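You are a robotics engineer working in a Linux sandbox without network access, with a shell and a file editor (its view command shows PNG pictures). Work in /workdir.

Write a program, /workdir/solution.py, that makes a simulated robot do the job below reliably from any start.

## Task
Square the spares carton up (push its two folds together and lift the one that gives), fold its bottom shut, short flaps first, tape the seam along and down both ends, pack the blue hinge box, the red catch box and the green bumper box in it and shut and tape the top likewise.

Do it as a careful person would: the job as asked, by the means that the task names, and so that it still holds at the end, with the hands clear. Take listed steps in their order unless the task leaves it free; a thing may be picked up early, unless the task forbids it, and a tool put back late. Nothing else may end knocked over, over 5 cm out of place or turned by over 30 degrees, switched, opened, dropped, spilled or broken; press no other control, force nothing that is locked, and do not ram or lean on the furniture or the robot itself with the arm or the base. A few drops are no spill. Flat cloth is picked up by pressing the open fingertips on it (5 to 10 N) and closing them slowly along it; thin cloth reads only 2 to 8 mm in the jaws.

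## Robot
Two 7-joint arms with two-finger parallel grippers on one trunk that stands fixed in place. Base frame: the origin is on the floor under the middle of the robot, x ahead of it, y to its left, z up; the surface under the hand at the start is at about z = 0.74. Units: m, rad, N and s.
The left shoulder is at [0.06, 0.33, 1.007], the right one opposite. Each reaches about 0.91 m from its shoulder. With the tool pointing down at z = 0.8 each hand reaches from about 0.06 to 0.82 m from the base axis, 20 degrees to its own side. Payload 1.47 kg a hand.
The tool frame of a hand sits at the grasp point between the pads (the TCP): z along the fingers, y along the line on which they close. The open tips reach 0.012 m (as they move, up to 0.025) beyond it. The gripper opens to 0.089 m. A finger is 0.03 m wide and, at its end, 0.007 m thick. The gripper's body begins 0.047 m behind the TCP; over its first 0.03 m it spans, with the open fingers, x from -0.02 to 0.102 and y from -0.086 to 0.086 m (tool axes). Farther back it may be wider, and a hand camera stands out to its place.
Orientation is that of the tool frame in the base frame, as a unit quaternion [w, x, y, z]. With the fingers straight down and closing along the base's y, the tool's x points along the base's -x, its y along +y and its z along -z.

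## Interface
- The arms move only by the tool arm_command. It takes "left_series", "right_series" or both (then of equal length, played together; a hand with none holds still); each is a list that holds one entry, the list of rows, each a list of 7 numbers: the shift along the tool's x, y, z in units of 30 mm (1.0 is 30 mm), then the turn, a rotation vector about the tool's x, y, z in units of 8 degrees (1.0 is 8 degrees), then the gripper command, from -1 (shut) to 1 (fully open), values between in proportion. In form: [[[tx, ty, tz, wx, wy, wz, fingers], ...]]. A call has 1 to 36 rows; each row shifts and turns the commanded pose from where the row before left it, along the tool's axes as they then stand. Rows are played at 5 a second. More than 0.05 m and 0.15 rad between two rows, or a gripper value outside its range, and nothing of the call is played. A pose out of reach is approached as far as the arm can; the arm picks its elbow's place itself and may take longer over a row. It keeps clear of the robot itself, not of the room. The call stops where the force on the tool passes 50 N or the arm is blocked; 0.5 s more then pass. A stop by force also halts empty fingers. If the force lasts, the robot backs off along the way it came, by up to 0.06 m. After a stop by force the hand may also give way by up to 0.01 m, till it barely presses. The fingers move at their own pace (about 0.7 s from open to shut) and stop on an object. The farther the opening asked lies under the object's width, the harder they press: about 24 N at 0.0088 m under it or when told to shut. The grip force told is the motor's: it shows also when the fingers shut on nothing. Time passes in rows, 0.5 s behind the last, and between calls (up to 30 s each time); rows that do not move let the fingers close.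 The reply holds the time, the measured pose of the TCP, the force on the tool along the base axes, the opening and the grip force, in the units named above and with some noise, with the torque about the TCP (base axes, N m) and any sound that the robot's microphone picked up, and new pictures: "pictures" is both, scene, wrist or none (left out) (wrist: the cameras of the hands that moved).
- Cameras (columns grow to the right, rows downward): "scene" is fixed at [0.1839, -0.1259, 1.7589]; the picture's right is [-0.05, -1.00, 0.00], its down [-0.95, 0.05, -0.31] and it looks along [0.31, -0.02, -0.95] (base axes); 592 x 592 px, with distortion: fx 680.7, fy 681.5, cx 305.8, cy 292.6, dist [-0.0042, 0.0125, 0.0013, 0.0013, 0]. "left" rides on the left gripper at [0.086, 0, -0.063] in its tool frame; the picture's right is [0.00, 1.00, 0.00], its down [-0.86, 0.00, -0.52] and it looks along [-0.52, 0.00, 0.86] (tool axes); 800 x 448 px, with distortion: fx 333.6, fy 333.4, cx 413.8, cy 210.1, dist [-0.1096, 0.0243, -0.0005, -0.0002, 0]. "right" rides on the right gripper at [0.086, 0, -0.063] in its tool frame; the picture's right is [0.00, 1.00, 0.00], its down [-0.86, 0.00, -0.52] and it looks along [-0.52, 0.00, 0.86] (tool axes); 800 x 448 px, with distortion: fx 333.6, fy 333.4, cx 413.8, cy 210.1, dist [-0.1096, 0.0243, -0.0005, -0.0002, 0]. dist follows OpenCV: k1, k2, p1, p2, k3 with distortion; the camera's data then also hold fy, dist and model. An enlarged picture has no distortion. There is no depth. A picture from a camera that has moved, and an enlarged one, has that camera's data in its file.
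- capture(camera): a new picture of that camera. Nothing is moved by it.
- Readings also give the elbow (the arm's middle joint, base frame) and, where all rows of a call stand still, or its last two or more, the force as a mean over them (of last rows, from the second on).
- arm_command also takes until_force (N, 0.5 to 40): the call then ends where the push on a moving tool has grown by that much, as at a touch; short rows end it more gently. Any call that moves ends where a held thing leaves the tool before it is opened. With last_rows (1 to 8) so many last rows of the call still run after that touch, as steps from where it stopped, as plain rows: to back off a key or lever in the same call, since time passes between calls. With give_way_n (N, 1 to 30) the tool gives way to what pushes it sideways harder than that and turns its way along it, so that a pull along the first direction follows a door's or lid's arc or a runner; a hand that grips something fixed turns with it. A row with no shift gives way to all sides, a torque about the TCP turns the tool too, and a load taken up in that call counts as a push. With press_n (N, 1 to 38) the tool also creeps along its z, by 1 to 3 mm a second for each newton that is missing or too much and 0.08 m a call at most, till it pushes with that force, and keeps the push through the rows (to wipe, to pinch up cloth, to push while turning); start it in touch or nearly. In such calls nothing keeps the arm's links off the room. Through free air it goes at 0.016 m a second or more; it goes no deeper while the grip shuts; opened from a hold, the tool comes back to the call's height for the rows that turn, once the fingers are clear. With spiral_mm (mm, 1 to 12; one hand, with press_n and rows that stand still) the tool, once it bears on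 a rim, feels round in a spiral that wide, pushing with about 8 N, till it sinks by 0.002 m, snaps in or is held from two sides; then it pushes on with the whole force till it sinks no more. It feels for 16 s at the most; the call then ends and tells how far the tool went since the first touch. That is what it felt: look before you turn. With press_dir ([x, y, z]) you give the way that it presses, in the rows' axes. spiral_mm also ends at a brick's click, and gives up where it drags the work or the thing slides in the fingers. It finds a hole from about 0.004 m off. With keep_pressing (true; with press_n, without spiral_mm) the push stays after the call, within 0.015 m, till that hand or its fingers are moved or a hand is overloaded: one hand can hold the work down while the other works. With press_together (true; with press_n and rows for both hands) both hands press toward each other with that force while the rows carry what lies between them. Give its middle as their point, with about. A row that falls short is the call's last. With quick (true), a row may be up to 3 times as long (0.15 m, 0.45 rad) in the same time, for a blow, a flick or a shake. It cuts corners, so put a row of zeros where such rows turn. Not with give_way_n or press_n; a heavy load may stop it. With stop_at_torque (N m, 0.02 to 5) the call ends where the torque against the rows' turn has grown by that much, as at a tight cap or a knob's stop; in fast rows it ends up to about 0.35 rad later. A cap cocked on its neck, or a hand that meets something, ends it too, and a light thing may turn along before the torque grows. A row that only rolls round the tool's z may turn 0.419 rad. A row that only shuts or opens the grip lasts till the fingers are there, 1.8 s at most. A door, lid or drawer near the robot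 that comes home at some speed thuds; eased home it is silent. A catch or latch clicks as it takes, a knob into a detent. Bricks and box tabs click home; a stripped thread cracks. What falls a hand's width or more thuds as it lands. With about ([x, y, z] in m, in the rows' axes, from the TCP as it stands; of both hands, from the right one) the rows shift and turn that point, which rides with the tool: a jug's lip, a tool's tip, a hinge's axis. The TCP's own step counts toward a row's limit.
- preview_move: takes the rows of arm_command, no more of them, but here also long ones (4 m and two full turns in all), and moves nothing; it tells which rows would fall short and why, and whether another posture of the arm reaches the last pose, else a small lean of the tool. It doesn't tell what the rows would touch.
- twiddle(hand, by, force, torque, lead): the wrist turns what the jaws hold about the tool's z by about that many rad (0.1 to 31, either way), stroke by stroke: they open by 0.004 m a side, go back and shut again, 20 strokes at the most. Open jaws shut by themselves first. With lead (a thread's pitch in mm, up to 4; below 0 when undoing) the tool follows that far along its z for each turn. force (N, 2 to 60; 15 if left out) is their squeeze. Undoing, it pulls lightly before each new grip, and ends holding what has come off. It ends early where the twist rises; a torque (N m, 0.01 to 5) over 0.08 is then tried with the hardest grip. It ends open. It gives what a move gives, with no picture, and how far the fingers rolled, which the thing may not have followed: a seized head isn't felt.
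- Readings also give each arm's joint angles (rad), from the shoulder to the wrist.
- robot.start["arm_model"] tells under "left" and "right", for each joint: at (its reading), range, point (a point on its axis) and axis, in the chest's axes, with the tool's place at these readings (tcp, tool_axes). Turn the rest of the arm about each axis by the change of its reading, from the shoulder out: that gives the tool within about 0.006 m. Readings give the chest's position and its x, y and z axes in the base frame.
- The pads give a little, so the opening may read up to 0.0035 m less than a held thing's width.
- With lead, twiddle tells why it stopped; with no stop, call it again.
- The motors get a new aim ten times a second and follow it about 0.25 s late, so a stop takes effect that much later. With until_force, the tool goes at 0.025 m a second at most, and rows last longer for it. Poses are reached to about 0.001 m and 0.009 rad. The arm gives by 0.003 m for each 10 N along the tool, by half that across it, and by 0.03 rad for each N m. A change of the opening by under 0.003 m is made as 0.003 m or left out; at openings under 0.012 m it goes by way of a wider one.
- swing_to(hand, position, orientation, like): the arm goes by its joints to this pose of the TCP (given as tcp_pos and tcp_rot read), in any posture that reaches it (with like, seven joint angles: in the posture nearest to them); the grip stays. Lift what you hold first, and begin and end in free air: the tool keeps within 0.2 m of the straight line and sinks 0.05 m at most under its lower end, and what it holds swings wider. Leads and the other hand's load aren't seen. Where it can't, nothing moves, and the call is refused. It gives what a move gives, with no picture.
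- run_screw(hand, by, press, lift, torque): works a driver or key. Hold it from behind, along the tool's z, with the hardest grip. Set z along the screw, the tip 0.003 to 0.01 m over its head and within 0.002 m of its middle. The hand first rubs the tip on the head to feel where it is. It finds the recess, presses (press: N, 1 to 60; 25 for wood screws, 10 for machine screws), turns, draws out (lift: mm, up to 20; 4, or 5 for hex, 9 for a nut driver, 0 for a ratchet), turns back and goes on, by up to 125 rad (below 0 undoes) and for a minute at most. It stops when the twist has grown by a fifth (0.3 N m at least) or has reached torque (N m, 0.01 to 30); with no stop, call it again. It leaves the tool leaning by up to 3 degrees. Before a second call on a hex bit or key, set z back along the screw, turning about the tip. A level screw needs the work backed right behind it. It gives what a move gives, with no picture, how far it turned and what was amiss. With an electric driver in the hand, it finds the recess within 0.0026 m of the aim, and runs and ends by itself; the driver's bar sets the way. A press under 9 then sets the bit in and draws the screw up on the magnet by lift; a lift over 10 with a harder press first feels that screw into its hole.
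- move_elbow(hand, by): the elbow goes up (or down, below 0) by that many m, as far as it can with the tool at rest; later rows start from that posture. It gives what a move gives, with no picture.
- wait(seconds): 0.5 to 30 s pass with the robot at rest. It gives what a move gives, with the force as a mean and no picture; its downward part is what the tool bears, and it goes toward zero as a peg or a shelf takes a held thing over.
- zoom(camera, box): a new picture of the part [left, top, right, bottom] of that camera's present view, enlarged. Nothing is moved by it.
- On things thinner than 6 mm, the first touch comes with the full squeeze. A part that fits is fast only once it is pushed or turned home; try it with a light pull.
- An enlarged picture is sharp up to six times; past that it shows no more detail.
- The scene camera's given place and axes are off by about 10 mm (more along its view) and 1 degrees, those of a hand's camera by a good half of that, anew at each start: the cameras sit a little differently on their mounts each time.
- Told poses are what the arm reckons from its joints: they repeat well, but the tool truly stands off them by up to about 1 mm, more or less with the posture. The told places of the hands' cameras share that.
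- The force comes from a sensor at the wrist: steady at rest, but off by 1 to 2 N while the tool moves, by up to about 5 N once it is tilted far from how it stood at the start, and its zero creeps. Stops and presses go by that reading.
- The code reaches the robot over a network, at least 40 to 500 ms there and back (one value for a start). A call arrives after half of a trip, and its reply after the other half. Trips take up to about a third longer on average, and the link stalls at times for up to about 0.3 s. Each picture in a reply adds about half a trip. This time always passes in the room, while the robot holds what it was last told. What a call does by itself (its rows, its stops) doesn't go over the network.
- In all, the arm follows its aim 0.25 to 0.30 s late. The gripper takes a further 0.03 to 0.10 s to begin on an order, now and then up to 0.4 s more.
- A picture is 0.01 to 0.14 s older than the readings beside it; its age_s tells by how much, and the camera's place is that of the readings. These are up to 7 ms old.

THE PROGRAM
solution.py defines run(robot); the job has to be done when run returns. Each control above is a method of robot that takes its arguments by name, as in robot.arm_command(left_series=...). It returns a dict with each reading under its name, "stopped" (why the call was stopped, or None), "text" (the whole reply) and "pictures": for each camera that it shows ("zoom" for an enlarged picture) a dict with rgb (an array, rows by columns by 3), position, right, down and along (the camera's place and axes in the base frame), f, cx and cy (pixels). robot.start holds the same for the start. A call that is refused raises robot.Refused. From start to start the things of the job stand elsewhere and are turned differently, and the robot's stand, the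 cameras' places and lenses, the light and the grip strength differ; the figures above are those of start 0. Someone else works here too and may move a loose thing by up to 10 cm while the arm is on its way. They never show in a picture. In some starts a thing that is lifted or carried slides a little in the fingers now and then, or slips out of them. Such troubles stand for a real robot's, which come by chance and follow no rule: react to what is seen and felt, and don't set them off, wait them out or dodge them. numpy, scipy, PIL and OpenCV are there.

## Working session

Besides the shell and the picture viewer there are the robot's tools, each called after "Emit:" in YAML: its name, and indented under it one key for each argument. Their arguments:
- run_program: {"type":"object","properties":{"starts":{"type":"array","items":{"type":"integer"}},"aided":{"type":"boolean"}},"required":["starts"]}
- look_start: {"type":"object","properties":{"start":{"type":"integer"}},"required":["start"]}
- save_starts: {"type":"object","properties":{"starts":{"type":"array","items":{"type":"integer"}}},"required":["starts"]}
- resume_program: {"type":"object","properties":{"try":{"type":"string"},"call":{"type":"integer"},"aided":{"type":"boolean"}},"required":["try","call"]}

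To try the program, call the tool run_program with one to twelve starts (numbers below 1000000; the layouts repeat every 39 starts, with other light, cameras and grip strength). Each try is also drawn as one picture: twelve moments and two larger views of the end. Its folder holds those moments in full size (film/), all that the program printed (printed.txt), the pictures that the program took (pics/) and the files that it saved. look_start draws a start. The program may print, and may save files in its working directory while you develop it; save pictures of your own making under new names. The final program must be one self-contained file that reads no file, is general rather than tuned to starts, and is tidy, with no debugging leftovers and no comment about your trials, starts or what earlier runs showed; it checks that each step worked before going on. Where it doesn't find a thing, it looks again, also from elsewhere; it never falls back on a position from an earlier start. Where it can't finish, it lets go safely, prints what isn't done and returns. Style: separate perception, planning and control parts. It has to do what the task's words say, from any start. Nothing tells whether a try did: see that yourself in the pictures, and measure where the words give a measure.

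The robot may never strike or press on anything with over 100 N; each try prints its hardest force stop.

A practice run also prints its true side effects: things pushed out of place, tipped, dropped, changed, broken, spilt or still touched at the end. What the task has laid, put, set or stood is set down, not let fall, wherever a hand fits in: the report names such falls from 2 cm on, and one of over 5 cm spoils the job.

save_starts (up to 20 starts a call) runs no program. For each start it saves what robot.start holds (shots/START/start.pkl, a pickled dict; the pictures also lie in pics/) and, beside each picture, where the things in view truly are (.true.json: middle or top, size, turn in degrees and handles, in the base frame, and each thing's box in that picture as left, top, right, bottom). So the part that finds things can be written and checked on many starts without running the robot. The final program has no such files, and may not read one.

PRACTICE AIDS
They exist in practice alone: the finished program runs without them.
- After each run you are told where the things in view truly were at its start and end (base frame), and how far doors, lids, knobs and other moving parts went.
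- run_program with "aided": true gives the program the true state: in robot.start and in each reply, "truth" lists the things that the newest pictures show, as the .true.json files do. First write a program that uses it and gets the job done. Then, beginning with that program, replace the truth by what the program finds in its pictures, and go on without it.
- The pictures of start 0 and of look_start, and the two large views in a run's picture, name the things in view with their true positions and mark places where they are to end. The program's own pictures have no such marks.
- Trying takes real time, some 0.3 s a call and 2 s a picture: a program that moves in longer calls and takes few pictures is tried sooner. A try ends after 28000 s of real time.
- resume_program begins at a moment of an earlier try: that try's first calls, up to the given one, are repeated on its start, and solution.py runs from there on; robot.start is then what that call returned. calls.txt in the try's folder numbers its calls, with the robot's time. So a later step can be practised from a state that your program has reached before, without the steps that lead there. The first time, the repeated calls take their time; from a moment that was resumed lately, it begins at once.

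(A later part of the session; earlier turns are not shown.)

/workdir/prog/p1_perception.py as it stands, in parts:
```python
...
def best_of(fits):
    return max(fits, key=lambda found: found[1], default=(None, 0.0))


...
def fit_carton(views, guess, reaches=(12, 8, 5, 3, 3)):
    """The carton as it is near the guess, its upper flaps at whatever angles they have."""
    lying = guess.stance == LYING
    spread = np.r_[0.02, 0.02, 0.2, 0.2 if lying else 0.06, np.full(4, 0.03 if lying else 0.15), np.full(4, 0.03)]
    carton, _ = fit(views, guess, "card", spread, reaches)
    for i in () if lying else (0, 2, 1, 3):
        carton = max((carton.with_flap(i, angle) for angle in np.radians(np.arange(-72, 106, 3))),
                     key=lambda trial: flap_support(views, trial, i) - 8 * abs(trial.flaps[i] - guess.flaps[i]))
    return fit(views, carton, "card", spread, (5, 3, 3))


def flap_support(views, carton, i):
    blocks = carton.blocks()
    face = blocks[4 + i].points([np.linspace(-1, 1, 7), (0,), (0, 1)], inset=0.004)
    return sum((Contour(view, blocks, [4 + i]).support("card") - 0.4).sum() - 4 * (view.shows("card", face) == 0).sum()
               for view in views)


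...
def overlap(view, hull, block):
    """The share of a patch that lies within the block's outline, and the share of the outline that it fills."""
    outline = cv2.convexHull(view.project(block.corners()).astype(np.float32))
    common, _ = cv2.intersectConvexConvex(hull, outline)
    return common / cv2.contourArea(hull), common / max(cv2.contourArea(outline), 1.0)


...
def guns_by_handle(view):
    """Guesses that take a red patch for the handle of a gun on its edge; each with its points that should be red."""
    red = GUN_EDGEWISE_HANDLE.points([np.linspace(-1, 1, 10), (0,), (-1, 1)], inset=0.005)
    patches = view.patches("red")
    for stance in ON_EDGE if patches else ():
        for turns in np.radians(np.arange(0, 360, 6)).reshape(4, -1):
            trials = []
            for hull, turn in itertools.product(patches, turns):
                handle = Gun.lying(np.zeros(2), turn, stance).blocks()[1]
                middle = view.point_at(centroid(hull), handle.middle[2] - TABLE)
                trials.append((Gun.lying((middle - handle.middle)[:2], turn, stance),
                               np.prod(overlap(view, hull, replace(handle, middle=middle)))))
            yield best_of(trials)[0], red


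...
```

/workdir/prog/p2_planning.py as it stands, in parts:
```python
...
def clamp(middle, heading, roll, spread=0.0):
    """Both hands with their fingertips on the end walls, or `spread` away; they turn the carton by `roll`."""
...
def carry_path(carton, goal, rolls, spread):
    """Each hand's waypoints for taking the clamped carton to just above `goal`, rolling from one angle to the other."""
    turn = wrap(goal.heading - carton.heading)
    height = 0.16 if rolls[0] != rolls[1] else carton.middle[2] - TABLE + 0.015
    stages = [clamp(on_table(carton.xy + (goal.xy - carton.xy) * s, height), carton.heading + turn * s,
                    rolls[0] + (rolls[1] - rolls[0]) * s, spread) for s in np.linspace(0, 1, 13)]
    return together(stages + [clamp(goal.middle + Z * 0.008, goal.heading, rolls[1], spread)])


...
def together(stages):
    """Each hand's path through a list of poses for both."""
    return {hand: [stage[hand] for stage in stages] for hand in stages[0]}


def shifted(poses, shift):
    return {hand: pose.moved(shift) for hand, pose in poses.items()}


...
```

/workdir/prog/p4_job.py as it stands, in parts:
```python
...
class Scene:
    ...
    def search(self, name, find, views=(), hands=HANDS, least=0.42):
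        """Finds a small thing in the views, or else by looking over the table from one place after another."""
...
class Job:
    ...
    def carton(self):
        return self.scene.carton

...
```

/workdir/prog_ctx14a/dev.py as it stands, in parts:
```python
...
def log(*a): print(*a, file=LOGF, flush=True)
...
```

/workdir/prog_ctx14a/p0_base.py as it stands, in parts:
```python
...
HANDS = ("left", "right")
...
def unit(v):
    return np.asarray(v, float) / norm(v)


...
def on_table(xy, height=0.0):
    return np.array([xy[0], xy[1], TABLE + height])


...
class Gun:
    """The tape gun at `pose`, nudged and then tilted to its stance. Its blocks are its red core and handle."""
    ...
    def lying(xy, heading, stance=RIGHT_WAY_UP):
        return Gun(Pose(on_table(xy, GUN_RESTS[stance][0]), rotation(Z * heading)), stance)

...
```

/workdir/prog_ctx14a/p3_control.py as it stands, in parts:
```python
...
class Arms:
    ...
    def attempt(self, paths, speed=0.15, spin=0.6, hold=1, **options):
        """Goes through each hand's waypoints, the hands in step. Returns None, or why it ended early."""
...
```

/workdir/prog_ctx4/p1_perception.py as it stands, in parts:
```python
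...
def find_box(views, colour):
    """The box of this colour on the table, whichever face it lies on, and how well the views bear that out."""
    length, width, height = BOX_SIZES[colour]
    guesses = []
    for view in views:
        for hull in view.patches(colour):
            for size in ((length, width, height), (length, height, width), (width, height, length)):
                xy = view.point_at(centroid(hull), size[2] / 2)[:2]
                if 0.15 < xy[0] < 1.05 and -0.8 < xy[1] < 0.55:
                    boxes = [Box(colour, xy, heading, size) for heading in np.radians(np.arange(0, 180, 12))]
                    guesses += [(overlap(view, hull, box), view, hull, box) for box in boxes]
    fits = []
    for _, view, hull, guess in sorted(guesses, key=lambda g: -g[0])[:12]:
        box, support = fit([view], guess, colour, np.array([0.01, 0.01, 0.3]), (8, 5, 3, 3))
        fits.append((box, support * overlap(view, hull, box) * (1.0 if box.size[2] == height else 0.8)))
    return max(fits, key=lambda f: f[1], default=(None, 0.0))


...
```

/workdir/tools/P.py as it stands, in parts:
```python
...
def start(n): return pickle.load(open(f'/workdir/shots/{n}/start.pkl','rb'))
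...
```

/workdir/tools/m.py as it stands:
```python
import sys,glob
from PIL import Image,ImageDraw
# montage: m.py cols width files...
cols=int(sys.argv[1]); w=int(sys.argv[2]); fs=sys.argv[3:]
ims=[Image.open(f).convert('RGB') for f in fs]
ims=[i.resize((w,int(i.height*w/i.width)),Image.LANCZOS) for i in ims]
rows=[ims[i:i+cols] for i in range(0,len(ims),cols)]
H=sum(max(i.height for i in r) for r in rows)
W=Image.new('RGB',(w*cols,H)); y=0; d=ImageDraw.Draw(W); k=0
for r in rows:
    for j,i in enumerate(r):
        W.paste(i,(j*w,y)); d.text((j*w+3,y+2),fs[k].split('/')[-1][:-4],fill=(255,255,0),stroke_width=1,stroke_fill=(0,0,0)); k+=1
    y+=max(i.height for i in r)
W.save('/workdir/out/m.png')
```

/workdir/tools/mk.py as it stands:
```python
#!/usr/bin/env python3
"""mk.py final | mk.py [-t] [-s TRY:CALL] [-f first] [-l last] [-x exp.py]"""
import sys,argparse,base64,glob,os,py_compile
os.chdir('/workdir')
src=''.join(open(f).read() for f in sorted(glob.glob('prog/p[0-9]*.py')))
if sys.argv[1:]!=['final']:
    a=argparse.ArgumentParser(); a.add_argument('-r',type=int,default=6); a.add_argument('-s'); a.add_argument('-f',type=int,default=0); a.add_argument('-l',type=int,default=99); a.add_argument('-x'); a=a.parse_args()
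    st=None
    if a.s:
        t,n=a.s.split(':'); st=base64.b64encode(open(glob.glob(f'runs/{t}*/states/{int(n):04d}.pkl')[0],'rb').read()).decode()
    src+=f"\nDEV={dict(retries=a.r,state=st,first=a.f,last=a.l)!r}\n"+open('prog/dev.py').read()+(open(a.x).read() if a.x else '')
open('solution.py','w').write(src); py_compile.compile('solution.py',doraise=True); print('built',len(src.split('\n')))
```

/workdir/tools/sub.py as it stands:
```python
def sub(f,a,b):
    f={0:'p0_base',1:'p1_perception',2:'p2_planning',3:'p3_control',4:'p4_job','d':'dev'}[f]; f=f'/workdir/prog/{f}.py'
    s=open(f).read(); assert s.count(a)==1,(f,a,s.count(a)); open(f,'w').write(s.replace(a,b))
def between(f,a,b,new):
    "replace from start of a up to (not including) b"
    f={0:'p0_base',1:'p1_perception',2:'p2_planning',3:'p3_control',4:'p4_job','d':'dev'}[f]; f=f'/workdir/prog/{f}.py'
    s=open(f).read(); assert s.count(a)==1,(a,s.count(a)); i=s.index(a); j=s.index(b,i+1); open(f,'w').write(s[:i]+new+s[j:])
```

```bash
cd /workdir && sed -n 261,305p runs/104_start225/log.txt | cut -c1-330; sed -n 228,290p runs/101_start225/calls.txt | awk '{printf "%s:%s%.1f ", $1, substr($4,1,3), $2-p; p=$2}'; sed -n 420,432p prog/p4_job.py
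```

```text
-- carry lying (0.5000,-0.0600) h-102.0 a90.0 (2,-0,2,1,90,90,90,90) [ 0.34906585 -1.22173048] @229
[230] 571s x10 |l F(-0.9,-0.4,-0.6) |r F(0.2,0.2,-0.4)
[231] 572s swing_to |l F(-0.9,-0.3,-0.1) lq(0.20,0.82,0.16,0.85,0.76,1.97,1.57) el(0.30,0.27,1.17)
[232] 574s x2 |l F(-0.8,-0.6,-0.3)
[233] 576s swing_to |r F(0.0,0.1,-0.3) rq(-0.51,-0.75,-0.21,2.67,0.81,1.54,1.58) el(-0.09,-0.26,1.26)
[234] 577s x2 |r F(-0.1,0.4,-0.6)
[235] 580s x10 |l F(-1.3,-0.9,0.1) |r F(0.0,0.3,-0.5)
[236] 584s x16 |l F(-1.1,-0.4,-0.4) |r F(0.2,0.0,-0.3) e(1,-2,-0)
[237] 585s x3 |l F(-4.7,-1.8,-0.1) e(-4,-1,0) |r F(4.1,1.7,-0.8)
[238] 587s x2 |l F(-10.3,-3.6,0.6) e(-8,-1,-0) |r F(9.6,3.1,-0.6) e(4,1,0) r(0.1,-0.2,-0.8) g61.1/4
[239] 588s x2 |l F(-11.0,-3.5,0.7) e(-9,-2,-0) g61.1/3 |r F(10.2,3.6,-0.3) e(5,1,0) r(-0.1,-0.2,-0.8) g61.1/3
[240] 591s x31 |l F(-2.3,-1.3,-1.0) e(73,55,77) r(-66.2,-18.0,-17.2) |r F(1.6,1.0,-0.9) e(109,-20,77) r(-66.7,-18.0,-17.6) !! stopped in row 8 (right hand): the held thing left the tool
[241] 597s x24 |l F(-9.2,-5.3,-0.1) e(-7,-3,-1) r(-0.8,0.7,0.5) g61.1/4 |r F(8.6,5.4,1.7) e(3,5,1) g61.1/3
[242] 599s x6 |l F(-3.0,-1.8,0.8) e(-7,-3,5) r(-0.6,0.7,0.4) |r F(2.1,1.7,-0.5) e(5,5,7) r(-0.0,0.9,-0.8) !! stopped in row 5 (right hand): the held thing left the tool
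[243] 600s x2 |l F(-2.2,-1.6,0.6) e(-7,-3,5) r(-0.6,0.5,0.4) |r F(1.3,1.2,-0.5) e(5,6,7) r(0.1,0.9,-0.8) !! stopped in row 2 (right hand): touch
[244] 602s x5 |l F(-1.4,-0.7,-0.5) |r F(-0.1,0.9,-0.3)
[245] 604s x4 |l F(-1.3,-0.1,-0.4) |r F(0.3,0.7,0.0)
[246] 610s x20 |l F(-1.3,-0.1,-0.2) |r F(-0.1,-0.0,-0.4) e(-2,1,-0)
  >> find_carton[2] lying (0.5044,-0.0556) h-102.2 a87.7 (2,0,-0,0,90,90,90,90) s=0.82 ERR (-1.1,0.7) h-0.1 a0.2 true(1,-0,0,0) 0.2s
-- carry upright (0.5000,-0.0600) h-102.0 a90.0 (2,0,-0,0,90,90,90,90) [ 0.78539816 -0.78539816] @248
[249] 615s x14 |l F(-1.2,-0.1,-0.4) e(0,-1,-1) |r F(-0.0,0.2,0.0)
[250] 618s x8 |l F(-0.9,0.4,-0.1) |r F(-0.1,0.3,0.1)
[251] 622s x16 |l F(-1.3,0.3,-0.4) |r F(0.1,0.3,0.0)
[252] 624s x3 |l F(-4.0,0.6,0.0) e(-3,2,0) |r F(3.5,-0.8,0.6) e(2,1,-0)
[253] 625s x2 |l F(-10.5,0.8,0.8) e(-8,3,0) r(0.4,0.7,0.6) |r F(9.1,-1.0,0.9) e(5,1,-0)
[254] 626s x2 |l F(-11.4,1.3,1.0) e(-9,3,-0) r(0.4,0.7,0.6) |r F(10.6,-1.3,1.2) e(6,2,-0)
[255] 634s x35 |l F(-9.8,0.5,-0.4) e(-8,2,-0) r(0.2,0.3,0.7) |r F(8.3,-0.0,-0.7) e(6,0,-2)
[256] 636s x6 |l F(-3.0,-0.0,-0.5) e(-8,2,12) r(0.3,0.2,0.9) |r F(1.7,0.2,-0.3) e(6,1,11) !! stopped in row 3 (right hand): touch
[257] 638s x5 |l F(-0.9,0.0,-0.3) |r F(-0.2,0.2,-0.1)
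[258] 640s x5 |l F(-1.4,0.1,-0.3) |r F(0.0,0.3,-0.6)
[259] 644s x14 |l F(-1.6,0.1,-0.7) |r F(-0.2,-0.0,-0.2)
  >> find_carton[2] upright (0.5034,-0.0575) h-103.6 a92.4 (3,-0,1,-1,90,90,90,91) s=0.76 ERR (-1.8,0.2) h-0.1 a-0.3 true(0,-0,1,0) 2.2s
-- carry upright (0.4400,-0.1800) h-127.0 a90.0 (3,-0,1,-1,90,90,90,91) [0.26179939 0.26179939] @261
[262] 651s x12 |l F(-1.1,-0.2,-0.4) |r F(-0.1,0.5,0.0)
[263] 654s x10 |l F(-1.2,0.0,-0.3) |r F(0.1,0.2,-0.1)
[264] 659s x16 |l F(-1.1,0.2,-0.5) |r F(-0.1,0.4,-0.5)
[265] 660s x3 |l F(-4.4,0.8,-0.5) e(-2,1,-0) |r F(3.8,-0.8,0.2) e(2,0,0)
[266] 662s x2 |l F(-9.1,1.5,-0.5) e(-7,2,-0) r(0.2,0.4,0.9) |r F(8.9,-1.4,1.0) e(5,0,0)
[267] 663s x2 |l F(-11.0,1.8,-0.2) e(-9,3,-0) r(0.2,0.4,0.9) |r F(9.5,-1.3,1.2) e(6,0,0)
[268] 667s x15 |l F(-10.6,6.9,-0.7) e(-8,5,-1) r(0.2,0.7,0.6) |r F(9.5,-5.6,-0.3) e(3,-2,-0)
[269] 668s x6 |l F(-2.2,0.8,-0.7) e(-8,5,8) r(0.2,0.6,0.7) |r F(1.9,-0.5,0.1) e(4,-2,9) r(-0.4,-0.1,0.8) !! stopped in row 5 (left hand): touch
[270] 670s x5 |l F(-0.8,0.5,-0.4) |r F(0.2,0.7,-0.2)
[271] 673s x5 |l F(-1.1,-0.4,-0.2) |r F(0.0,0.3,-0.4)
[272] 677s x14 |l F(-1.3,-0.2,-0.7) |r F(0.1,-0.0,-0.5)
  >> find_carton[2] upright (0.4437,-0.1775) h-128.5 a92.0 (-0,0,3,-0,90,90,90,91) s=0.78 ERR (-1.2,1.6) h0.1 a-0.4 true(0,-0,1,0) 2.1s
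228:arm599.0 229:cap0.4 230:cap0.6 231:arm5.7 232:cap0.6 233:arm3.9 234:swi2.0 235:arm1.4 236:swi1.8 237:arm1.3 238:arm2.8 239:arm4.1 240:arm1.3 241:arm1.4 242:arm1.3 243:arm3.2 244:arm5.3 245:arm1.3 246:arm1.9 247:arm2.0 248:arm6.2 249:cap0.4 250:cap0.6 251:arm8.9 252:arm3.2 253:arm4.1 254:arm1.5 255:arm1.3 256:arm1.3 257:arm7.1 258:arm1.8 259:arm1.9 260:arm1.7 261:arm5.4 262:cap0.4 263:cap0.5 264:arm4.5 265:arm2.9 266:arm4.1 267:arm1.5 268:arm1.4 269:arm1.3 270:arm8.1 271:arm1.5 272:arm2.0 273:arm1.9 274:arm4.1 275:cap0.4 276:cap0.6 277:arm5.3 278:arm3.4 279:arm4.1 280:arm1.5 281:arm1.3 282:arm1.3 283:arm3.9 284:arm1.8 285:arm1.9 286:arm2.3 287:arm4.1 288:cap0.4 289:cap0.6 290:arm7.3         arms.attempt(carry_path(carton, goal, rolls, spread), speed=0.1)
        held = {hand: arms.aim[hand] for hand in HANDS}
        lowest = clamp(goal.middle - Z * 0.008, goal.heading, rolls[1], spread)["left"].p[2]
        arms.attempt(shifted(held, Z * (lowest - held["left"].p[2])), speed=0.015, hold=0, until_force=2.5)
        outward = unit(held["right"].p - held["left"].p)
        arms.move({hand: arms.aim[hand].moved(SIDE[hand] * outward * 0.035) for hand in HANDS}, speed=0.05)
        self.scene.see_carton(goal)

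    # ---- shutting and taping

    def seal(self, stance):
        """Folds the upper end shut and tapes it."""
        if self.gun_home:
```

```bash
cd /workdir && ls runs/101_start225/film; python3 - <<'EOF'
import glob,subprocess
fs=sorted(glob.glob('/workdir/runs/101_start225/pics/*.png'))
print([f.split('/')[-1][:-4] for f in fs if 150<int(f.split('/')[-1][:3])<370])
EOF
```

```text
00_0s.png
01_77s.png
02_100s.png
03_143s.png
04_206s.png
05_289s.png
06_375s.png
07_531s.png
08_731s.png
09_953s.png
10_1059s.png
11_1189s.png
['165_left', '166_right', '175_left', '176_right', '186_left', '187_right', '208_right', '211_right', '215_right', '219_right', '221_right', '229_right', '238_right', '256_right', '266_right', '269_left', '270_right', '272_right', '290_left', '291_right', '304_left', '305_right', '318_left', '319_right', '332_left', '333_right', '342_left', '343_right', '347_left', '350_left', '362_left', '365_left', '368_left']
```

```bash
cd /workdir && P=runs/101_start225/pics; python3 tools/m.py 3 520 $P/175_left.png $P/176_right.png $P/186_left.png $P/269_left.png $P/270_right.png $P/290_left.png $P/291_right.png $P/304_left.png $P/305_right.png
```

```text
(no output)
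```

View /workdir/out/m.png

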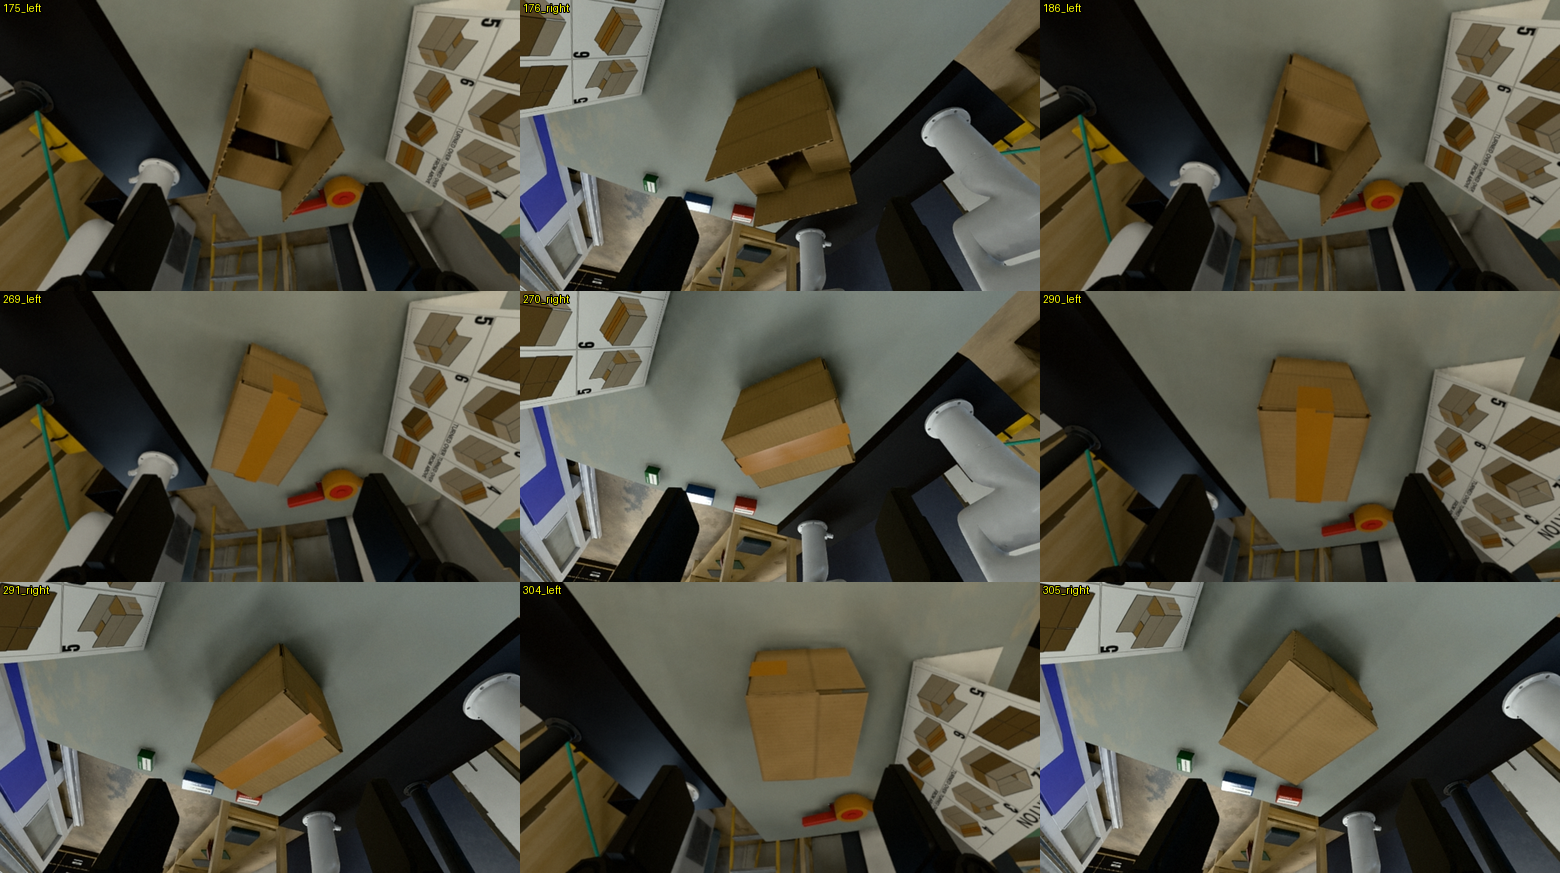

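```bash
cd /workdir && python3 - <<'EOF'
import glob,re
tot=0;n=0
for f in sorted(glob.glob('runs/*/log.txt')):
    if int(f.split('/')[1][:3])<71: continue
    L=open(f).read().split('\n'); incarry=False
    for i,l in enumerate(L):
        if l.startswith('-- '): incarry=l.startswith('-- carry'); tot+=incarry; head=l
        if incarry and 'left the tool' in l and int(re.search(r' x(\d+)',l).group(1))>8:
            n+=1; print(f.split('/')[1],head[9:22],head.split('[')[1][:12],l[:16],l.split('!!')[1][:34]); print('      ',L[i-1][:170]); print('      ',L[i+1][:170])
print(n,'of',tot)
EOF
grep -h "g6[01]\.[0-9]/" runs/09[2-4]*/log.txt runs/100*/log.txt | wc -l
```

```text
076_start128 lying (0.5000  0.34906585  [213] 473s x31 |  stopped in row 9 (right hand): th
       [212] 470s x2 |l F(-11.6,-3.0,0.5) e(-8,-0,-0) |r F(11.6,2.8,-0.1) e(6,3,0) r(0.4,-0.4,-0.8) g61.2/3
       [214] 479s x23 |l F(-10.0,-4.0,6.0) e(-6,-1,4) r(0.7,-0.3,0.7) g61.2/4 |r F(10.8,4.8,5.8) e(5,5,2) r(0.1,0.9,-0.8) g61.6/4
076_start132 lying (0.5000  0.34906585  [202] 456s x31 |  stopped in row 3 (left hand): the
       [201] 455s x2 |l F(-10.2,-0.8,-2.4) e(-9,-1,-0) g61.2/4 |r F(10.2,0.9,-1.7) e(5,4,-0) r(0.3,-0.3,-0.8)
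       [203] 463s x29 |l F(-11.1,-3.0,-0.2) e(-8,-1,-1) r(-0.3,1.0,0.6) g61.2/3 |r F(9.9,4.0,0.7) e(6,5,1) r(0.1,0.8,-0.9)
077_start139 lying (0.5000  0.34906585  [213] 492s x31 |  stopped in row 9 (right hand): th
       [212] 489s x2 |l F(-10.8,-2.9,-0.5) e(-9,-1,-0) g61.2/3 |r F(11.4,3.4,-0.1) e(5,3,1) r(-0.0,-0.2,-1.0) g61.2/3
       [214] 498s x23 |l F(-7.9,-4.1,-3.0) e(-8,-2,-2) r(-0.5,0.7,0.6) g61.5/4 |r F(9.9,6.1,2.5) e(5,4,1) r(-0.2,0.5,-0.7) g61.2/4
077_start141 upright (0.44 0.26179939 0 [257] 539s x15 |  hardest press of base, trunk or a
       [256] 538s x2 |l F(-11.0,1.4,1.0) e(-9,4,-0) |r F(9.6,-1.5,2.3) e(6,-0,-1) g61.1/4 !! hardest press of base, trunk or arm so far: 58 N stops so far: 2
       [258] 543s x14 |l F(-10.6,6.1,-0.5) e(-8,5,0) r(0.1,0.4,0.9) |r F(9.5,-5.3,0.7) e(2,-3,-1) !! hardest press of base, trunk or arm so far: 58 N stops so far: 2
079_start120 lying (0.5000  0.34906585  [204] 489s x31 |  stopped in row 11 (right hand): t
       [203] 486s x2 |l F(-9.8,-2.5,2.1) e(-7,-1,-0) g61.4/4 |r F(10.2,2.4,0.6) e(5,2,0) r(0.1,-0.3,-1.0) g61.4/3
       [205] 494s x21 |l F(-8.0,-3.2,3.3) e(-5,-1,0) g61.4/4 |r F(9.9,3.7,2.4) e(5,5,1) r(0.2,0.5,-0.9)
093_start195 lying (0.5000  0.34906585  [241] 522s x31 |  stopped in row 9 (right hand): th
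       [240] 519s x2 |l F(-10.4,-3.5,0.2) e(-9,-1,-1) |r F(8.2,4.5,0.0) e(5,2,0) r(-0.1,-0.3,-0.9) g61.1/4
       [242] 528s x23 |l F(-9.0,-4.5,4.0) e(-7,-2,3) r(0.4,-0.5,0.7) g60.8/4 |r F(6.0,7.0,4.0) e(4,4,2) r(-0.0,0.9,-0.6) g60.8/4
094_start204 lying (0.5000  0.34906585  [237] 568s x31 |  stopped in row 15 (right hand): t
       [236] 564s x2 |l F(-11.7,-4.7,0.8) e(-11,-1,-1) g61.6/4 |r F(12.7,5.2,-1.9) e(5,3,-0)
       [238] 573s x17 |l F(-8.0,-6.1,0.3) e(-7,-4,-2) g61.1/4 |r F(11.2,7.5,0.1) e(6,5,1) r(-0.3,0.5,-0.8)
094_start204 upright (0.50 0.26179939 0 [449] 1076s x15   stopped in row 12 (right hand): t
       [448] 1072s x2 |l F(-10.2,-1.3,0.3) e(-10,2,1) |r F(12.0,0.8,0.1) e(3,0,-0)
       [450] 1078s x4 |l F(-8.1,-3.0,5.3) e(-6,0,4) |r F(12.9,4.3,6.1) e(4,4,3) g60.8/4
094_start206 lying (0.5000  0.34906585  [219] 519s x31 |  stopped in row 8 (right hand): th
       [218] 516s x2 |l F(-10.1,-2.6,0.5) e(-9,-2,-1) g61.1/3 |r F(10.5,3.0,-0.4) e(5,2,0) r(0.0,-0.5,-0.9) g61.1/4
       [220] 524s x24 |l F(-9.7,-3.4,5.2) e(-8,-1,3) r(0.3,-0.3,1.1) g61.9/4 |r F(9.3,4.0,4.5) e(5,4,3) r(-0.1,0.9,-0.7) g61.1/4
094_start206 upright (0.44 0.26179939 0 [265] 625s x15 |  stopped in row 4 (right hand): th
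       [264] 623s x2 |l F(-10.4,2.5,-1.0) e(-10,4,-0) r(0.3,0.6,0.5) |r F(10.9,-3.4,1.8) e(5,-0,-0) g61.1/4
       [266] 628s x12 |l F(-11.6,6.7,0.3) e(-9,6,1) r(0.7,0.3,0.6) g61.1/3 |r F(10.9,-7.6,2.5) e(3,-3,2) g61.1/4
094_start207 bottom up (0. 0.26179939 0 [243] 557s x15 |  stopped in row 11 (right hand): t
       [242] 554s x2 |l F(-10.8,-2.9,0.4) e(-8,-1,-0) |r F(9.6,2.9,0.4) e(4,4,1) r(0.0,-0.3,-1.0) g61.1/4
       [244] 559s x5 |l F(-7.8,-5.1,0.2) e(-5,-2,1) g60.8/3 |r F(7.9,4.7,4.6) e(4,5,3) r(0.6,0.1,-0.9) g61.6/4
104_start225 lying (0.5000  0.34906585  [240] 591s x31 |  stopped in row 8 (right hand): th
       [239] 588s x2 |l F(-11.0,-3.5,0.7) e(-9,-2,-0) g61.1/3 |r F(10.2,3.6,-0.3) e(5,1,0) r(-0.1,-0.2,-0.8) g61.1/3
       [241] 597s x24 |l F(-9.2,-5.3,-0.1) e(-7,-3,-1) r(-0.8,0.7,0.5) g61.1/4 |r F(8.6,5.4,1.7) e(3,5,1) g61.1/3
12 of 312
128
```

```bash
cd /workdir && cat > solution.py <<'EOF'
def run(robot):
    print([l for l in robot.start['text'].split('\n') if not l.startswith(('chest', 'left joints', 'right joints')) and 'joint angles' not in l and 'elbow' not in l])
    robot.zoom(camera='scene', box=[130, 130, 470, 470])
    robot.capture(camera='left'); robot.capture(camera='right')
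EOF
```

```text
(no output)
```

Emit:
resume_program:
  try: "101_start225"
  call: 244

```text
start 225: the program ran to its end; ended at 638 s after 3 calls; force stops 1, the hardest at 53 N; side effects: spares carton right is still touched; spares carton left is still touched; spares carton back bottom is still touched; spares carton right top is still touched; picture: runs/105_start225/film.png
truly, at the start (base frame, m): spares carton middle [0.598, -0.128, 0.742], turned -89.0 degrees; blue hinge box middle [0.465, 0.206, 0.758], turned 175.0 degrees; spares carton inside top [0.554, -0.129, 0.813], turned -89.0 degrees; red catch box middle [0.444, 0.038, 0.759], turned 87.0 degrees; green bumper box middle [0.715, 0.064, 0.754], turned -119.0 degrees; spares carton back bottom flap middle [0.516, -0.27, 0.751], turned to 0.0 degrees (shut 90.0, open 0.0); spares carton front bottom flap middle [0.512, -0.13, 0.742], turned to 0.0 degrees (shut 90.0, open 0.0); spares carton left bottom flap middle [0.515, -0.1, 0.748], turned to 0.0 degrees (shut 90.0, open 0.0); spares carton back wall middle [0.602, -0.268, 0.751], turned to 178.0 degrees (shut 90.0, open 0.0); spares carton left wall middle [0.598, -0.098, 0.748], turned to 2.0 degrees (shut 90.0, open 0.0); spares carton back top flap middle [0.688, -0.266, 0.751], turned to 0.0 degrees (shut 90.0, open 0.0); spares carton left top flap middle [0.68, -0.096, 0.748], turned to 0.0 degrees (shut 90.0, open 0.0); spares carton front top flap middle [0.685, -0.126, 0.742], turned to 0.0 degrees (shut 90.0, open 0.0)
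truly, at the end (base frame, m): spares carton middle [0.445, -0.032, 0.868], turned -107.0 degrees; blue hinge box middle [0.543, 0.305, 0.758], turned -170.0 degrees; spares carton inside top [0.515, -0.051, 0.912], turned -107.0 degrees; red catch box middle [0.382, 0.285, 0.759], turned -170.0 degrees; green bumper box middle [0.708, 0.29, 0.754], turned -80.0 degrees; spares carton left wall middle [0.543, 0.04, 0.86], turned to 87.3 degrees (shut 90.0, open 0.0); spares carton right wall middle [0.482, -0.154, 0.876], turned to 87.3 degrees (shut 90.0, open 0.0); spares carton right top flap middle [0.48, -0.158, 0.794], turned to 2.3 degrees (shut 90.0, open 0.0); spares carton left bottom flap middle [0.532, 0.01, 0.909], turned to 91.8 degrees (shut 90.0, open 0.0); spares carton right bottom flap middle [0.495, -0.117, 0.916], turned to 96.6 degrees (shut 90.0, open 0.0); spares carton left top flap middle [0.54, 0.034, 0.778], turned to 0.0 degrees (shut 90.0, open 0.0); spares carton front bottom flap middle [0.48, -0.039, 0.918], turned to 90.3 degrees (shut 90.0, open 0.0); spares carton back bottom flap middle [0.547, -0.067, 0.918], turned to 90.5 degrees (shut 90.0, open 0.0); spares carton back wall middle [0.58, -0.081, 0.868], turned to 92.7 degrees (shut 90.0, open 0.0); spares carton back top flap middle [0.572, -0.086, 0.782], turned to 8.4 degrees (shut 90.0, open 0.0); spares carton front top flap middle [0.441, -0.038, 0.782], turned to -1.2 degrees (shut 90.0, open 0.0)
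truly, parts that move: spares carton back bottom flap turns from 90 (shut) to 0 (open) degrees: 0 at the start, 0 to 90.5 on the way, 90.5 at the end; spares carton front bottom flap turns from 90 (shut) to 0 (open) degrees: 0 at the start, 0 to 90.4 on the way, 90.3 at the end; spares carton left bottom flap turns from 90 (shut) to 0 (open) degrees: 0 at the start, 0 to 150.2 on the way, 91.8 at the end; spares carton back wall turns from 90 (shut) to 0 (open) degrees: 178 at the start, 45.8 to 178 on the way, 92.7 at the end; spares carton left wall turns from 90 (shut) to 0 (open) degrees: 2 at the start, 2 to 134.2 on the way, 87.3 at the end; spares carton back top flap turns from 90 (shut) to 0 (open) degrees: 0 at the start, 0 to 8.4 on the way, 8.4 at the end; spares carton left top flap turns from 90 (shut) to 0 (open) degrees: 0 at the start, 0 to 0 on the way, 0 at the end; spares carton front top flap turns from 90 (shut) to 0 (open) degrees: 0 at the start, -1.8 to 1.6 on the way, -1.2 at the end
['clock: 636.1', 'left_tcp_pos: [0.5416, 0.0553, 0.8796]', 'left_tcp_rot: [0.668, 0.709, 0.222, 0.048]', 'left_ft_force: [0.5, 7.3, 13.1]', 'left_moment: [-0.35, -0.38, -0.13]', 'left_finger_gap: 0.0705', 'left_gripper_force: 13.6', 'right_tcp_pos: [0.4757, -0.1826, 0.8406]', 'right_tcp_rot: [-0.611, 0.665, -0.4, 0.158]', 'right_ft_force: [0.3, -4.3, -2.4]', 'right_moment: [-0.21, -0.01, 0.08]', 'right_finger_gap: 0.0603', 'right_gripper_force: 1.6', 'stops so far: 1, the hardest at 53 N', 'stopped in row 23 (left hand): the force on the tool passed its limit at 53 N (the readings are from after the stop); the commanded pose is now the measured one']
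```

```bash
cd /workdir && python3 - <<'EOF'
exec(open('/workdir/tools/sub.py').read())
sub(2,'''    """Each hand's waypoints for taking the clamped carton to just above `goal`, rolling from one angle to the other."""''','''    """Each hand's waypoints for taking the clamped carton to above `goal`, rolling from one angle to the other."""''')
sub(2,'''    stages = [clamp(on_table(carton.xy + (goal.xy - carton.xy) * s, height), carton.heading + turn * s,
                    rolls[0] + (rolls[1] - rolls[0]) * s, spread) for s in np.linspace(0, 1, 13)]
    return together(stages + [clamp(goal.middle + Z * 0.008, goal.heading, rolls[1], spread)])
''','''    return together([clamp(on_table(carton.xy + (goal.xy - carton.xy) * s, height), carton.heading + turn * s,
                           rolls[0] + (rolls[1] - rolls[0]) * s, spread) for s in np.linspace(0, 1, 13)])
''')
sub(4,'''        held = {hand: arms.aim[hand] for hand in HANDS}
        lowest = clamp(goal.middle - Z * 0.008, goal.heading, rolls[1], spread)["left"].p[2]
        arms.attempt(shifted(held, Z * (lowest - held["left"].p[2])), speed=0.015, hold=0, until_force=2.5)
        outward = unit(held["right"].p - held["left"].p)
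''','''        standing = clamp(goal.middle, goal.heading, rolls[1], spread)["left"].p[2]
        for up, speed, force in ((0.008, 0.025, 12.0), (-0.008, 0.015, 2.5)):  # it may have slipped, and stand already
            lower = shifted(arms.aim, Z * (standing + up - arms.aim["left"].p[2]))
            if arms.attempt(lower, speed=speed, hold=0, until_force=force):
                break
        outward = unit(arms.aim["right"].p - arms.aim["left"].p)
''')
sub(1,'''key=lambda trial: flap_support(views, trial, i) - 8 * abs(trial.flaps[i] - guess.flaps[i]))''','''key=lambda bent: flap_support(views, bent, i) - 8 * abs(bent.flaps[i] - guess.flaps[i]))''')
sub(1,'''            trials = []
''','''            guesses = []
''')
sub(1,'''                trials.append((Gun.lying((middle - handle.middle)[:2], turn, stance),
                               np.prod(overlap(view, hull, replace(handle, middle=middle)))))
            yield best_of(trials)[0], red''','''                guesses.append((Gun.lying((middle - handle.middle)[:2], turn, stance),
                                np.prod(overlap(view, hull, replace(handle, middle=middle)))))
            yield best_of(guesses)[0], red''')
EOF
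grep -n -i "trial\|earlier\|start [0-9]" prog/p*.py; python3 tools/lint.py 1; grep -n "def carry" -A22 prog/p4_job.py; python3 tools/mk.py -s 104_start225:229 -f 3 -l 4
```

```text
default never overridden solve rounds
default never overridden persist tries
2322 lines; >120: 0 max 120
410:    def carry(self, goal, rolls):
411-        """Clamps the carton by its ends and sets it down as `goal`, the hands rolling from one angle to the other."""
412-        arms, carton = self.arms, self.carton
413-        touching = clamp(carton.middle, carton.heading, rolls[0])
414-        self.go_over(parted(touching, carton, 0.06))
415-        arms.raise_elbows()
416-        arms.move(shifted(parted(touching, carton, 0.06), Z * 0.03), speed=0.1)
417-        arms.approach(together([parted(touching, carton, distance) for distance in (0.03, 0.004)]))
418-        arms.push({hand: [(-SIDE[hand] * carton.along, 11.0)] for hand in HANDS}, most=0.025)
419-        spread = (arms.aim["right"].p - touching["right"].p) @ carton.along
420-        arms.attempt(carry_path(carton, goal, rolls, spread), speed=0.1)
421-        standing = clamp(goal.middle, goal.heading, rolls[1], spread)["left"].p[2]
422-        for up, speed, force in ((0.008, 0.025, 12.0), (-0.008, 0.015, 2.5)):  # it may have slipped, and stand already
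423-            lower = shifted(arms.aim, Z * (standing + up - arms.aim["left"].p[2]))
424-            if arms.attempt(lower, speed=speed, hold=0, until_force=force):
425-                break
426-        outward = unit(arms.aim["right"].p - arms.aim["left"].p)
427-        arms.move({hand: arms.aim[hand].moved(SIDE[hand] * outward * 0.035) for hand in HANDS}, speed=0.05)
428-        self.scene.see_carton(goal)
429-
430-    # ---- shutting and taping
431-
432-    def seal(self, stance):
built 2500
```

```bash
cd /workdir && python3 - <<'EOF'
exec(open('/workdir/tools/sub.py').read())
sub(4,'''            if arms.attempt(lower, speed=speed, hold=0, until_force=force):
                break
''','''            arms.attempt(lower, speed=speed, hold=0, until_force=force)
''')
EOF
python3 tools/mk.py -s 104_start225:229 -f 3 -l 4
```

```text
built 2499
```

Emit:
resume_program:
  try: "104_start225"
  call: 229
  aided: true

```text
start 225: the program ran to its end; ended at 683 s after 47 calls; force stops 0; side effects: none; picture: runs/106_start225/film.png
truly, at the start (base frame, m): spares carton middle [0.598, -0.128, 0.742], turned -89.0 degrees; blue hinge box middle [0.465, 0.206, 0.758], turned 175.0 degrees; spares carton inside top [0.554, -0.129, 0.813], turned -89.0 degrees; red catch box middle [0.444, 0.038, 0.759], turned 87.0 degrees; green bumper box middle [0.715, 0.064, 0.754], turned -119.0 degrees; spares carton back bottom flap middle [0.516, -0.27, 0.751], turned to 0.0 degrees (shut 90.0, open 0.0); spares carton front bottom flap middle [0.512, -0.13, 0.742], turned to 0.0 degrees (shut 90.0, open 0.0); spares carton left bottom flap middle [0.515, -0.1, 0.748], turned to 0.0 degrees (shut 90.0, open 0.0); spares carton back wall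 middle [0.602, -0.268, 0.751], turned to 178.0 degrees (shut 90.0, open 0.0); spares carton left wall middle [0.598, -0.098, 0.748], turned to 2.0 degrees (shut 90.0, open 0.0); spares carton back top flap middle [0.688, -0.266, 0.751], turned to 0.0 degrees (shut 90.0, open 0.0); spares carton left top flap middle [0.68, -0.096, 0.748], turned to 0.0 degrees (shut 90.0, open 0.0); spares carton front top flap middle [0.685, -0.126, 0.742], turned to 0.0 degrees (shut 90.0, open 0.0)
truly, at the end (base frame, m): spares carton middle [0.499, -0.22, 0.792], turned -129.0 degrees; blue hinge box middle [0.543, 0.305, 0.758], turned -170.0 degrees; spares carton inside top [0.443, -0.175, 0.748], turned -129.0 degrees; red catch box middle [0.382, 0.285, 0.759], turned -170.0 degrees; green bumper box middle [0.708, 0.29, 0.754], turned -80.0 degrees; spares carton left top flap middle [0.505, -0.098, 0.875], turned to 0.0 degrees (shut 90.0, open 0.0); spares carton front top flap middle [0.499, -0.22, 0.879], turned to 1.3 degrees (shut 90.0, open 0.0); spares carton back top flap middle [0.384, -0.136, 0.879], turned to 0.4 degrees (shut 90.0, open 0.0); spares carton right top flap middle [0.378, -0.258, 0.875], turned to -0.0 degrees (shut 90.0, open 0.0); spares carton left wall middle [0.505, -0.098, 0.793], turned to 87.4 degrees (shut 90.0, open 0.0); spares carton back wall middle [0.383, -0.135, 0.793], turned to 92.6 degrees (shut 90.0, open 0.0); spares carton right wall middle [0.378, -0.257, 0.793], turned to 87.4 degrees (shut 90.0, open 0.0); spares carton left bottom flap middle [0.484, -0.127, 0.746], turned to 89.9 degrees (shut 90.0, open 0.0); spares carton front bottom flap middle [0.471, -0.198, 0.742], turned to 90.2 degrees (shut 90.0, open 0.0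); spares carton right bottom flap middle [0.399, -0.228, 0.747], turned to 92.0 degrees (shut 90.0, open 0.0); spares carton back bottom flap middle [0.411, -0.157, 0.742], turned to 89.8 degrees (shut 90.0, open 0.0)
truly, parts that move: spares carton back bottom flap turns from 90 (shut) to 0 (open) degrees: 0 at the start, 0 to 90.3 on the way, 89.8 at the end; spares carton front bottom flap turns from 90 (shut) to 0 (open) degrees: 0 at the start, 0 to 90.3 on the way, 90.2 at the end; spares carton left bottom flap turns from 90 (shut) to 0 (open) degrees: 0 at the start, 0 to 139.3 on the way, 89.9 at the end; spares carton back wall turns from 90 (shut) to 0 (open) degrees: 178 at the start, 45 to 178 on the way, 92.6 at the end; spares carton left wall turns from 90 (shut) to 0 (open) degrees: 2 at the start, 2 to 135 on the way, 87.4 at the end; spares carton back top flap turns from 90 (shut) to 0 (open) degrees: 0 at the start, 0 to 2.8 on the way, 0.4 at the end; spares carton left top flap turns from 90 (shut) to 0 (open) degrees: 0 at the start, 0 to 0 on the way, 0 at the end; spares carton front top flap turns from 90 (shut) to 0 (open) degrees: 0 at the start, -1.8 to 2.6 on the way, 1.3 at the end
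finished @276
```

```bash
cd /workdir && cat $(ls -d runs/* | tail -1)/log.txt | cut -c1-240
```

```text
==== step 3 turning the carton over @229
-- bring_carton upright @229
-- carry lying (0.5000,-0.0600) h-102.0 a90.0 (2,-0,2,1,90,90,90,90) [ 0.34906585 -1.22173048] @229
[230] 571s x10 |l F(-0.7,-0.5,-0.6) |r F(0.0,0.3,-0.2)
[231] 572s swing_to |l F(-1.2,-0.7,-0.5) lq(0.21,0.84,0.14,0.83,0.78,1.98,1.58) el(0.31,0.27,1.16)
[232] 574s x2 |l F(-1.2,-0.6,-0.1)
[233] 575s swing_to |r F(0.1,0.3,-0.4) rq(-0.50,-0.75,-0.22,2.67,0.81,1.54,1.58) el(-0.09,-0.26,1.26)
[234] 577s x2 |r F(0.2,0.3,-0.4)
[235] 580s x10 |l F(-1.2,-0.5,-0.3) |r F(0.0,0.6,-0.3)
[236] 584s x16 |l F(-1.3,-0.4,-0.6) |r F(-0.0,0.4,-0.1)
[237] 585s x3 |l F(-5.0,-1.8,-0.2) e(-3,-1,-1) |r F(4.2,1.4,-1.1) e(2,-1,0)
[238] 586s x2 |l F(-10.1,-3.2,0.1) e(-7,-2,-0) |r F(9.7,2.9,-0.3) e(4,1,0) r(-0.1,-0.4,-0.7)
[239] 588s x2 |l F(-11.3,-3.3,0.5) e(-8,-2,-0) g61.1/3 |r F(10.4,3.1,-0.3) e(4,1,0) r(-0.1,-0.4,-0.7)
[240] 590s x27 |l F(-2.1,-1.1,-0.6) e(88,64,-3) r(-76.9,-19.1,-18.5) |r F(1.7,1.1,-0.9) e(123,-24,-1) r(-77.0,-18.8,-19.4) !! stopped in row 6 (right hand): the held thing left the tool
[241] 596s x22 |l F(-8.8,-5.1,-3.1) e(-5,-3,-1) r(-0.5,0.6,0.6) g61.1/4 |r F(8.3,5.1,1.5) e(3,3,2) r(-0.1,0.5,-0.6)
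[242] 600s x16 |l F(-8.5,-4.7,-2.8) e(-6,-3,-1) r(-0.4,0.6,0.5) g61.1/3 |r F(8.0,5.3,2.0) e(3,4,1) r(0.0,0.6,-0.7)
[243] 602s x6 |l F(-2.6,-1.9,0.8) e(-6,-2,5) |r F(2.5,1.7,0.5) e(3,5,6) r(-0.0,0.9,-1.0) !! stopped in row 6 (right hand): touch
[244] 604s x5 |l F(-0.8,-0.5,-0.2) |r F(0.1,0.4,-0.2)
[245] 605s x4 |l F(-0.8,-0.8,-0.6) |r F(0.5,0.5,-0.4) e(-1,-1,-0)
[246] 611s x20 |l F(-1.4,0.1,-0.6) |r F(-0.1,-0.0,-0.3) e(-2,0,-0)
  >> find_carton[2] lying (0.5073,-0.0559) h-101.0 a87.5 (2,1,0,1,90,90,90,90) s=0.84 ERR (-1.2,0.9) h0.0 a0.2 true(1,-0,0,0) 0.2s
-- carry upright (0.5000,-0.0600) h-102.0 a90.0 (2,1,0,1,90,90,90,90) [ 0.78539816 -0.78539816] @248
[249] 616s x14 |l F(-1.0,-0.1,-0.6) |r F(-0.2,-0.0,0.0)
[250] 619s x8 |l F(-1.1,-0.1,-1.0) |r F(0.3,0.1,-0.1)
[251] 623s x16 |l F(-1.1,-0.2,-0.4) |r F(0.1,0.2,-0.4)
[252] 625s x3 |l F(-5.5,0.4,0.3) e(-3,1,-0) |r F(5.2,-0.9,0.5)
[253] 626s x2 |l F(-9.0,1.2,0.5) e(-6,1,-0) |r F(9.1,-1.7,1.3) e(4,-0,0) g60.8/4
[254] 628s x2 |l F(-12.0,0.9,-0.3) e(-8,2,-1) r(0.3,0.6,0.6) |r F(10.9,-1.6,1.2) e(5,0,-0) g61.1/3
[255] 635s x30 |l F(-10.8,0.7,-0.3) e(-8,2,0) |r F(9.3,-0.1,-1.1) e(4,-0,-1)
[256] 640s x20 |l F(-8.7,0.3,-0.3) e(-8,2,-0) |r F(7.7,0.1,-1.3) e(4,-0,-1)
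[257] 641s x6 |l F(-1.9,-0.2,-0.6) e(-9,2,10) r(-0.1,0.2,0.8) |r F(1.5,0.3,-0.4) e(4,-0,9) r(-0.7,-0.4,-0.1) !! stopped in row 4 (right hand): touch
[258] 643s x5 |l F(-1.3,-0.1,-0.2) |r F(0.1,0.6,-0.2)
[259] 645s x5 |l F(-1.2,-0.2,-0.1) e(1,-1,-0) |r F(-0.2,0.4,-0.6)
[260] 649s x14 |l F(-0.9,0.3,-0.6) |r F(-0.2,0.3,-0.5)
  >> find_carton[2] upright (0.5037,-0.0566) h-103.8 a92.4 (3,-0,1,-1,90,90,90,91) s=0.77 ERR (-1.6,0.3) h-0.2 a-0.0 true(0,-0,1,0) 1.7s
-- carry upright (0.4400,-0.1800) h-127.0 a90.0 (3,-0,1,-1,90,90,90,91) [0.26179939 0.26179939] @262
[263] 656s x12 |l F(-1.0,0.2,-0.5) |r F(0.0,0.4,-0.2)
[264] 659s x10 |l F(-1.2,-0.1,-0.6) |r F(-0.2,0.4,0.0)
[265] 663s x16 |l F(-1.4,0.1,-0.6) |r F(0.1,0.4,-0.4)
[266] 664s x2 |l F(-4.7,0.9,0.0) e(-2,2,0) |r F(4.1,-0.7,0.3) e(2,-1,-1)
[267] 666s x2 |l F(-9.2,2.0,-0.6) e(-7,4,1) r(0.4,0.2,0.8) |r F(8.5,-1.8,1.1) e(5,-0,-1)
[268] 667s x2 |l F(-11.2,2.2,-0.5) e(-9,4,1) r(0.4,0.3,0.9) |r F(10.6,-2.0,0.0) e(6,-0,-1) g61.1/3
[269] 670s x14 |l F(-10.1,6.7,-0.8) e(-8,6,1) r(0.6,0.6,0.8) |r F(8.6,-6.1,-0.2) e(3,-3,-0)
[270] 672s x2 |l F(-9.7,6.3,-0.4) e(-7,6,1) r(0.7,0.4,0.8) |r F(8.5,-5.9,-0.3) e(4,-4,-0) g61.1/3
[271] 674s x6 |l F(-2.3,0.5,-0.7) e(-8,7,9) r(0.7,0.6,0.7) |r F(1.6,-0.4,0.6) e(4,-4,7) r(-0.3,0.1,0.9) !! stopped in row 5 (right hand): touch
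[272] 676s x5 |l F(-0.8,0.3,-0.7) |r F(0.1,0.6,-0.2)
[273] 678s x5 |l F(-1.2,-0.5,-0.4) |r F(-0.2,0.4,-0.4)
[274] 682s x14 |l F(-1.2,-0.2,-0.9) |r F(-0.5,0.1,-0.3) e(-1,-1,0)
  >> find_carton[2] upright (0.4432,-0.1775) h-128.5 a91.9 (-0,-1,2,0,90,90,90,91) s=0.80 ERR (-1.2,1.5) h0.2 a-0.5 true(0,-0,1,0) 2.0s
FINISHED
end @276 cpu 9
```

```bash
cd /workdir && python3 tools/mk.py final && cp solution.py final_B.py && cp -r prog prog_ctx14b; python3 -m pyflakes solution.py 2>&1 | head
```

```text
built 2321
python3.13: No module named pyflakes
```

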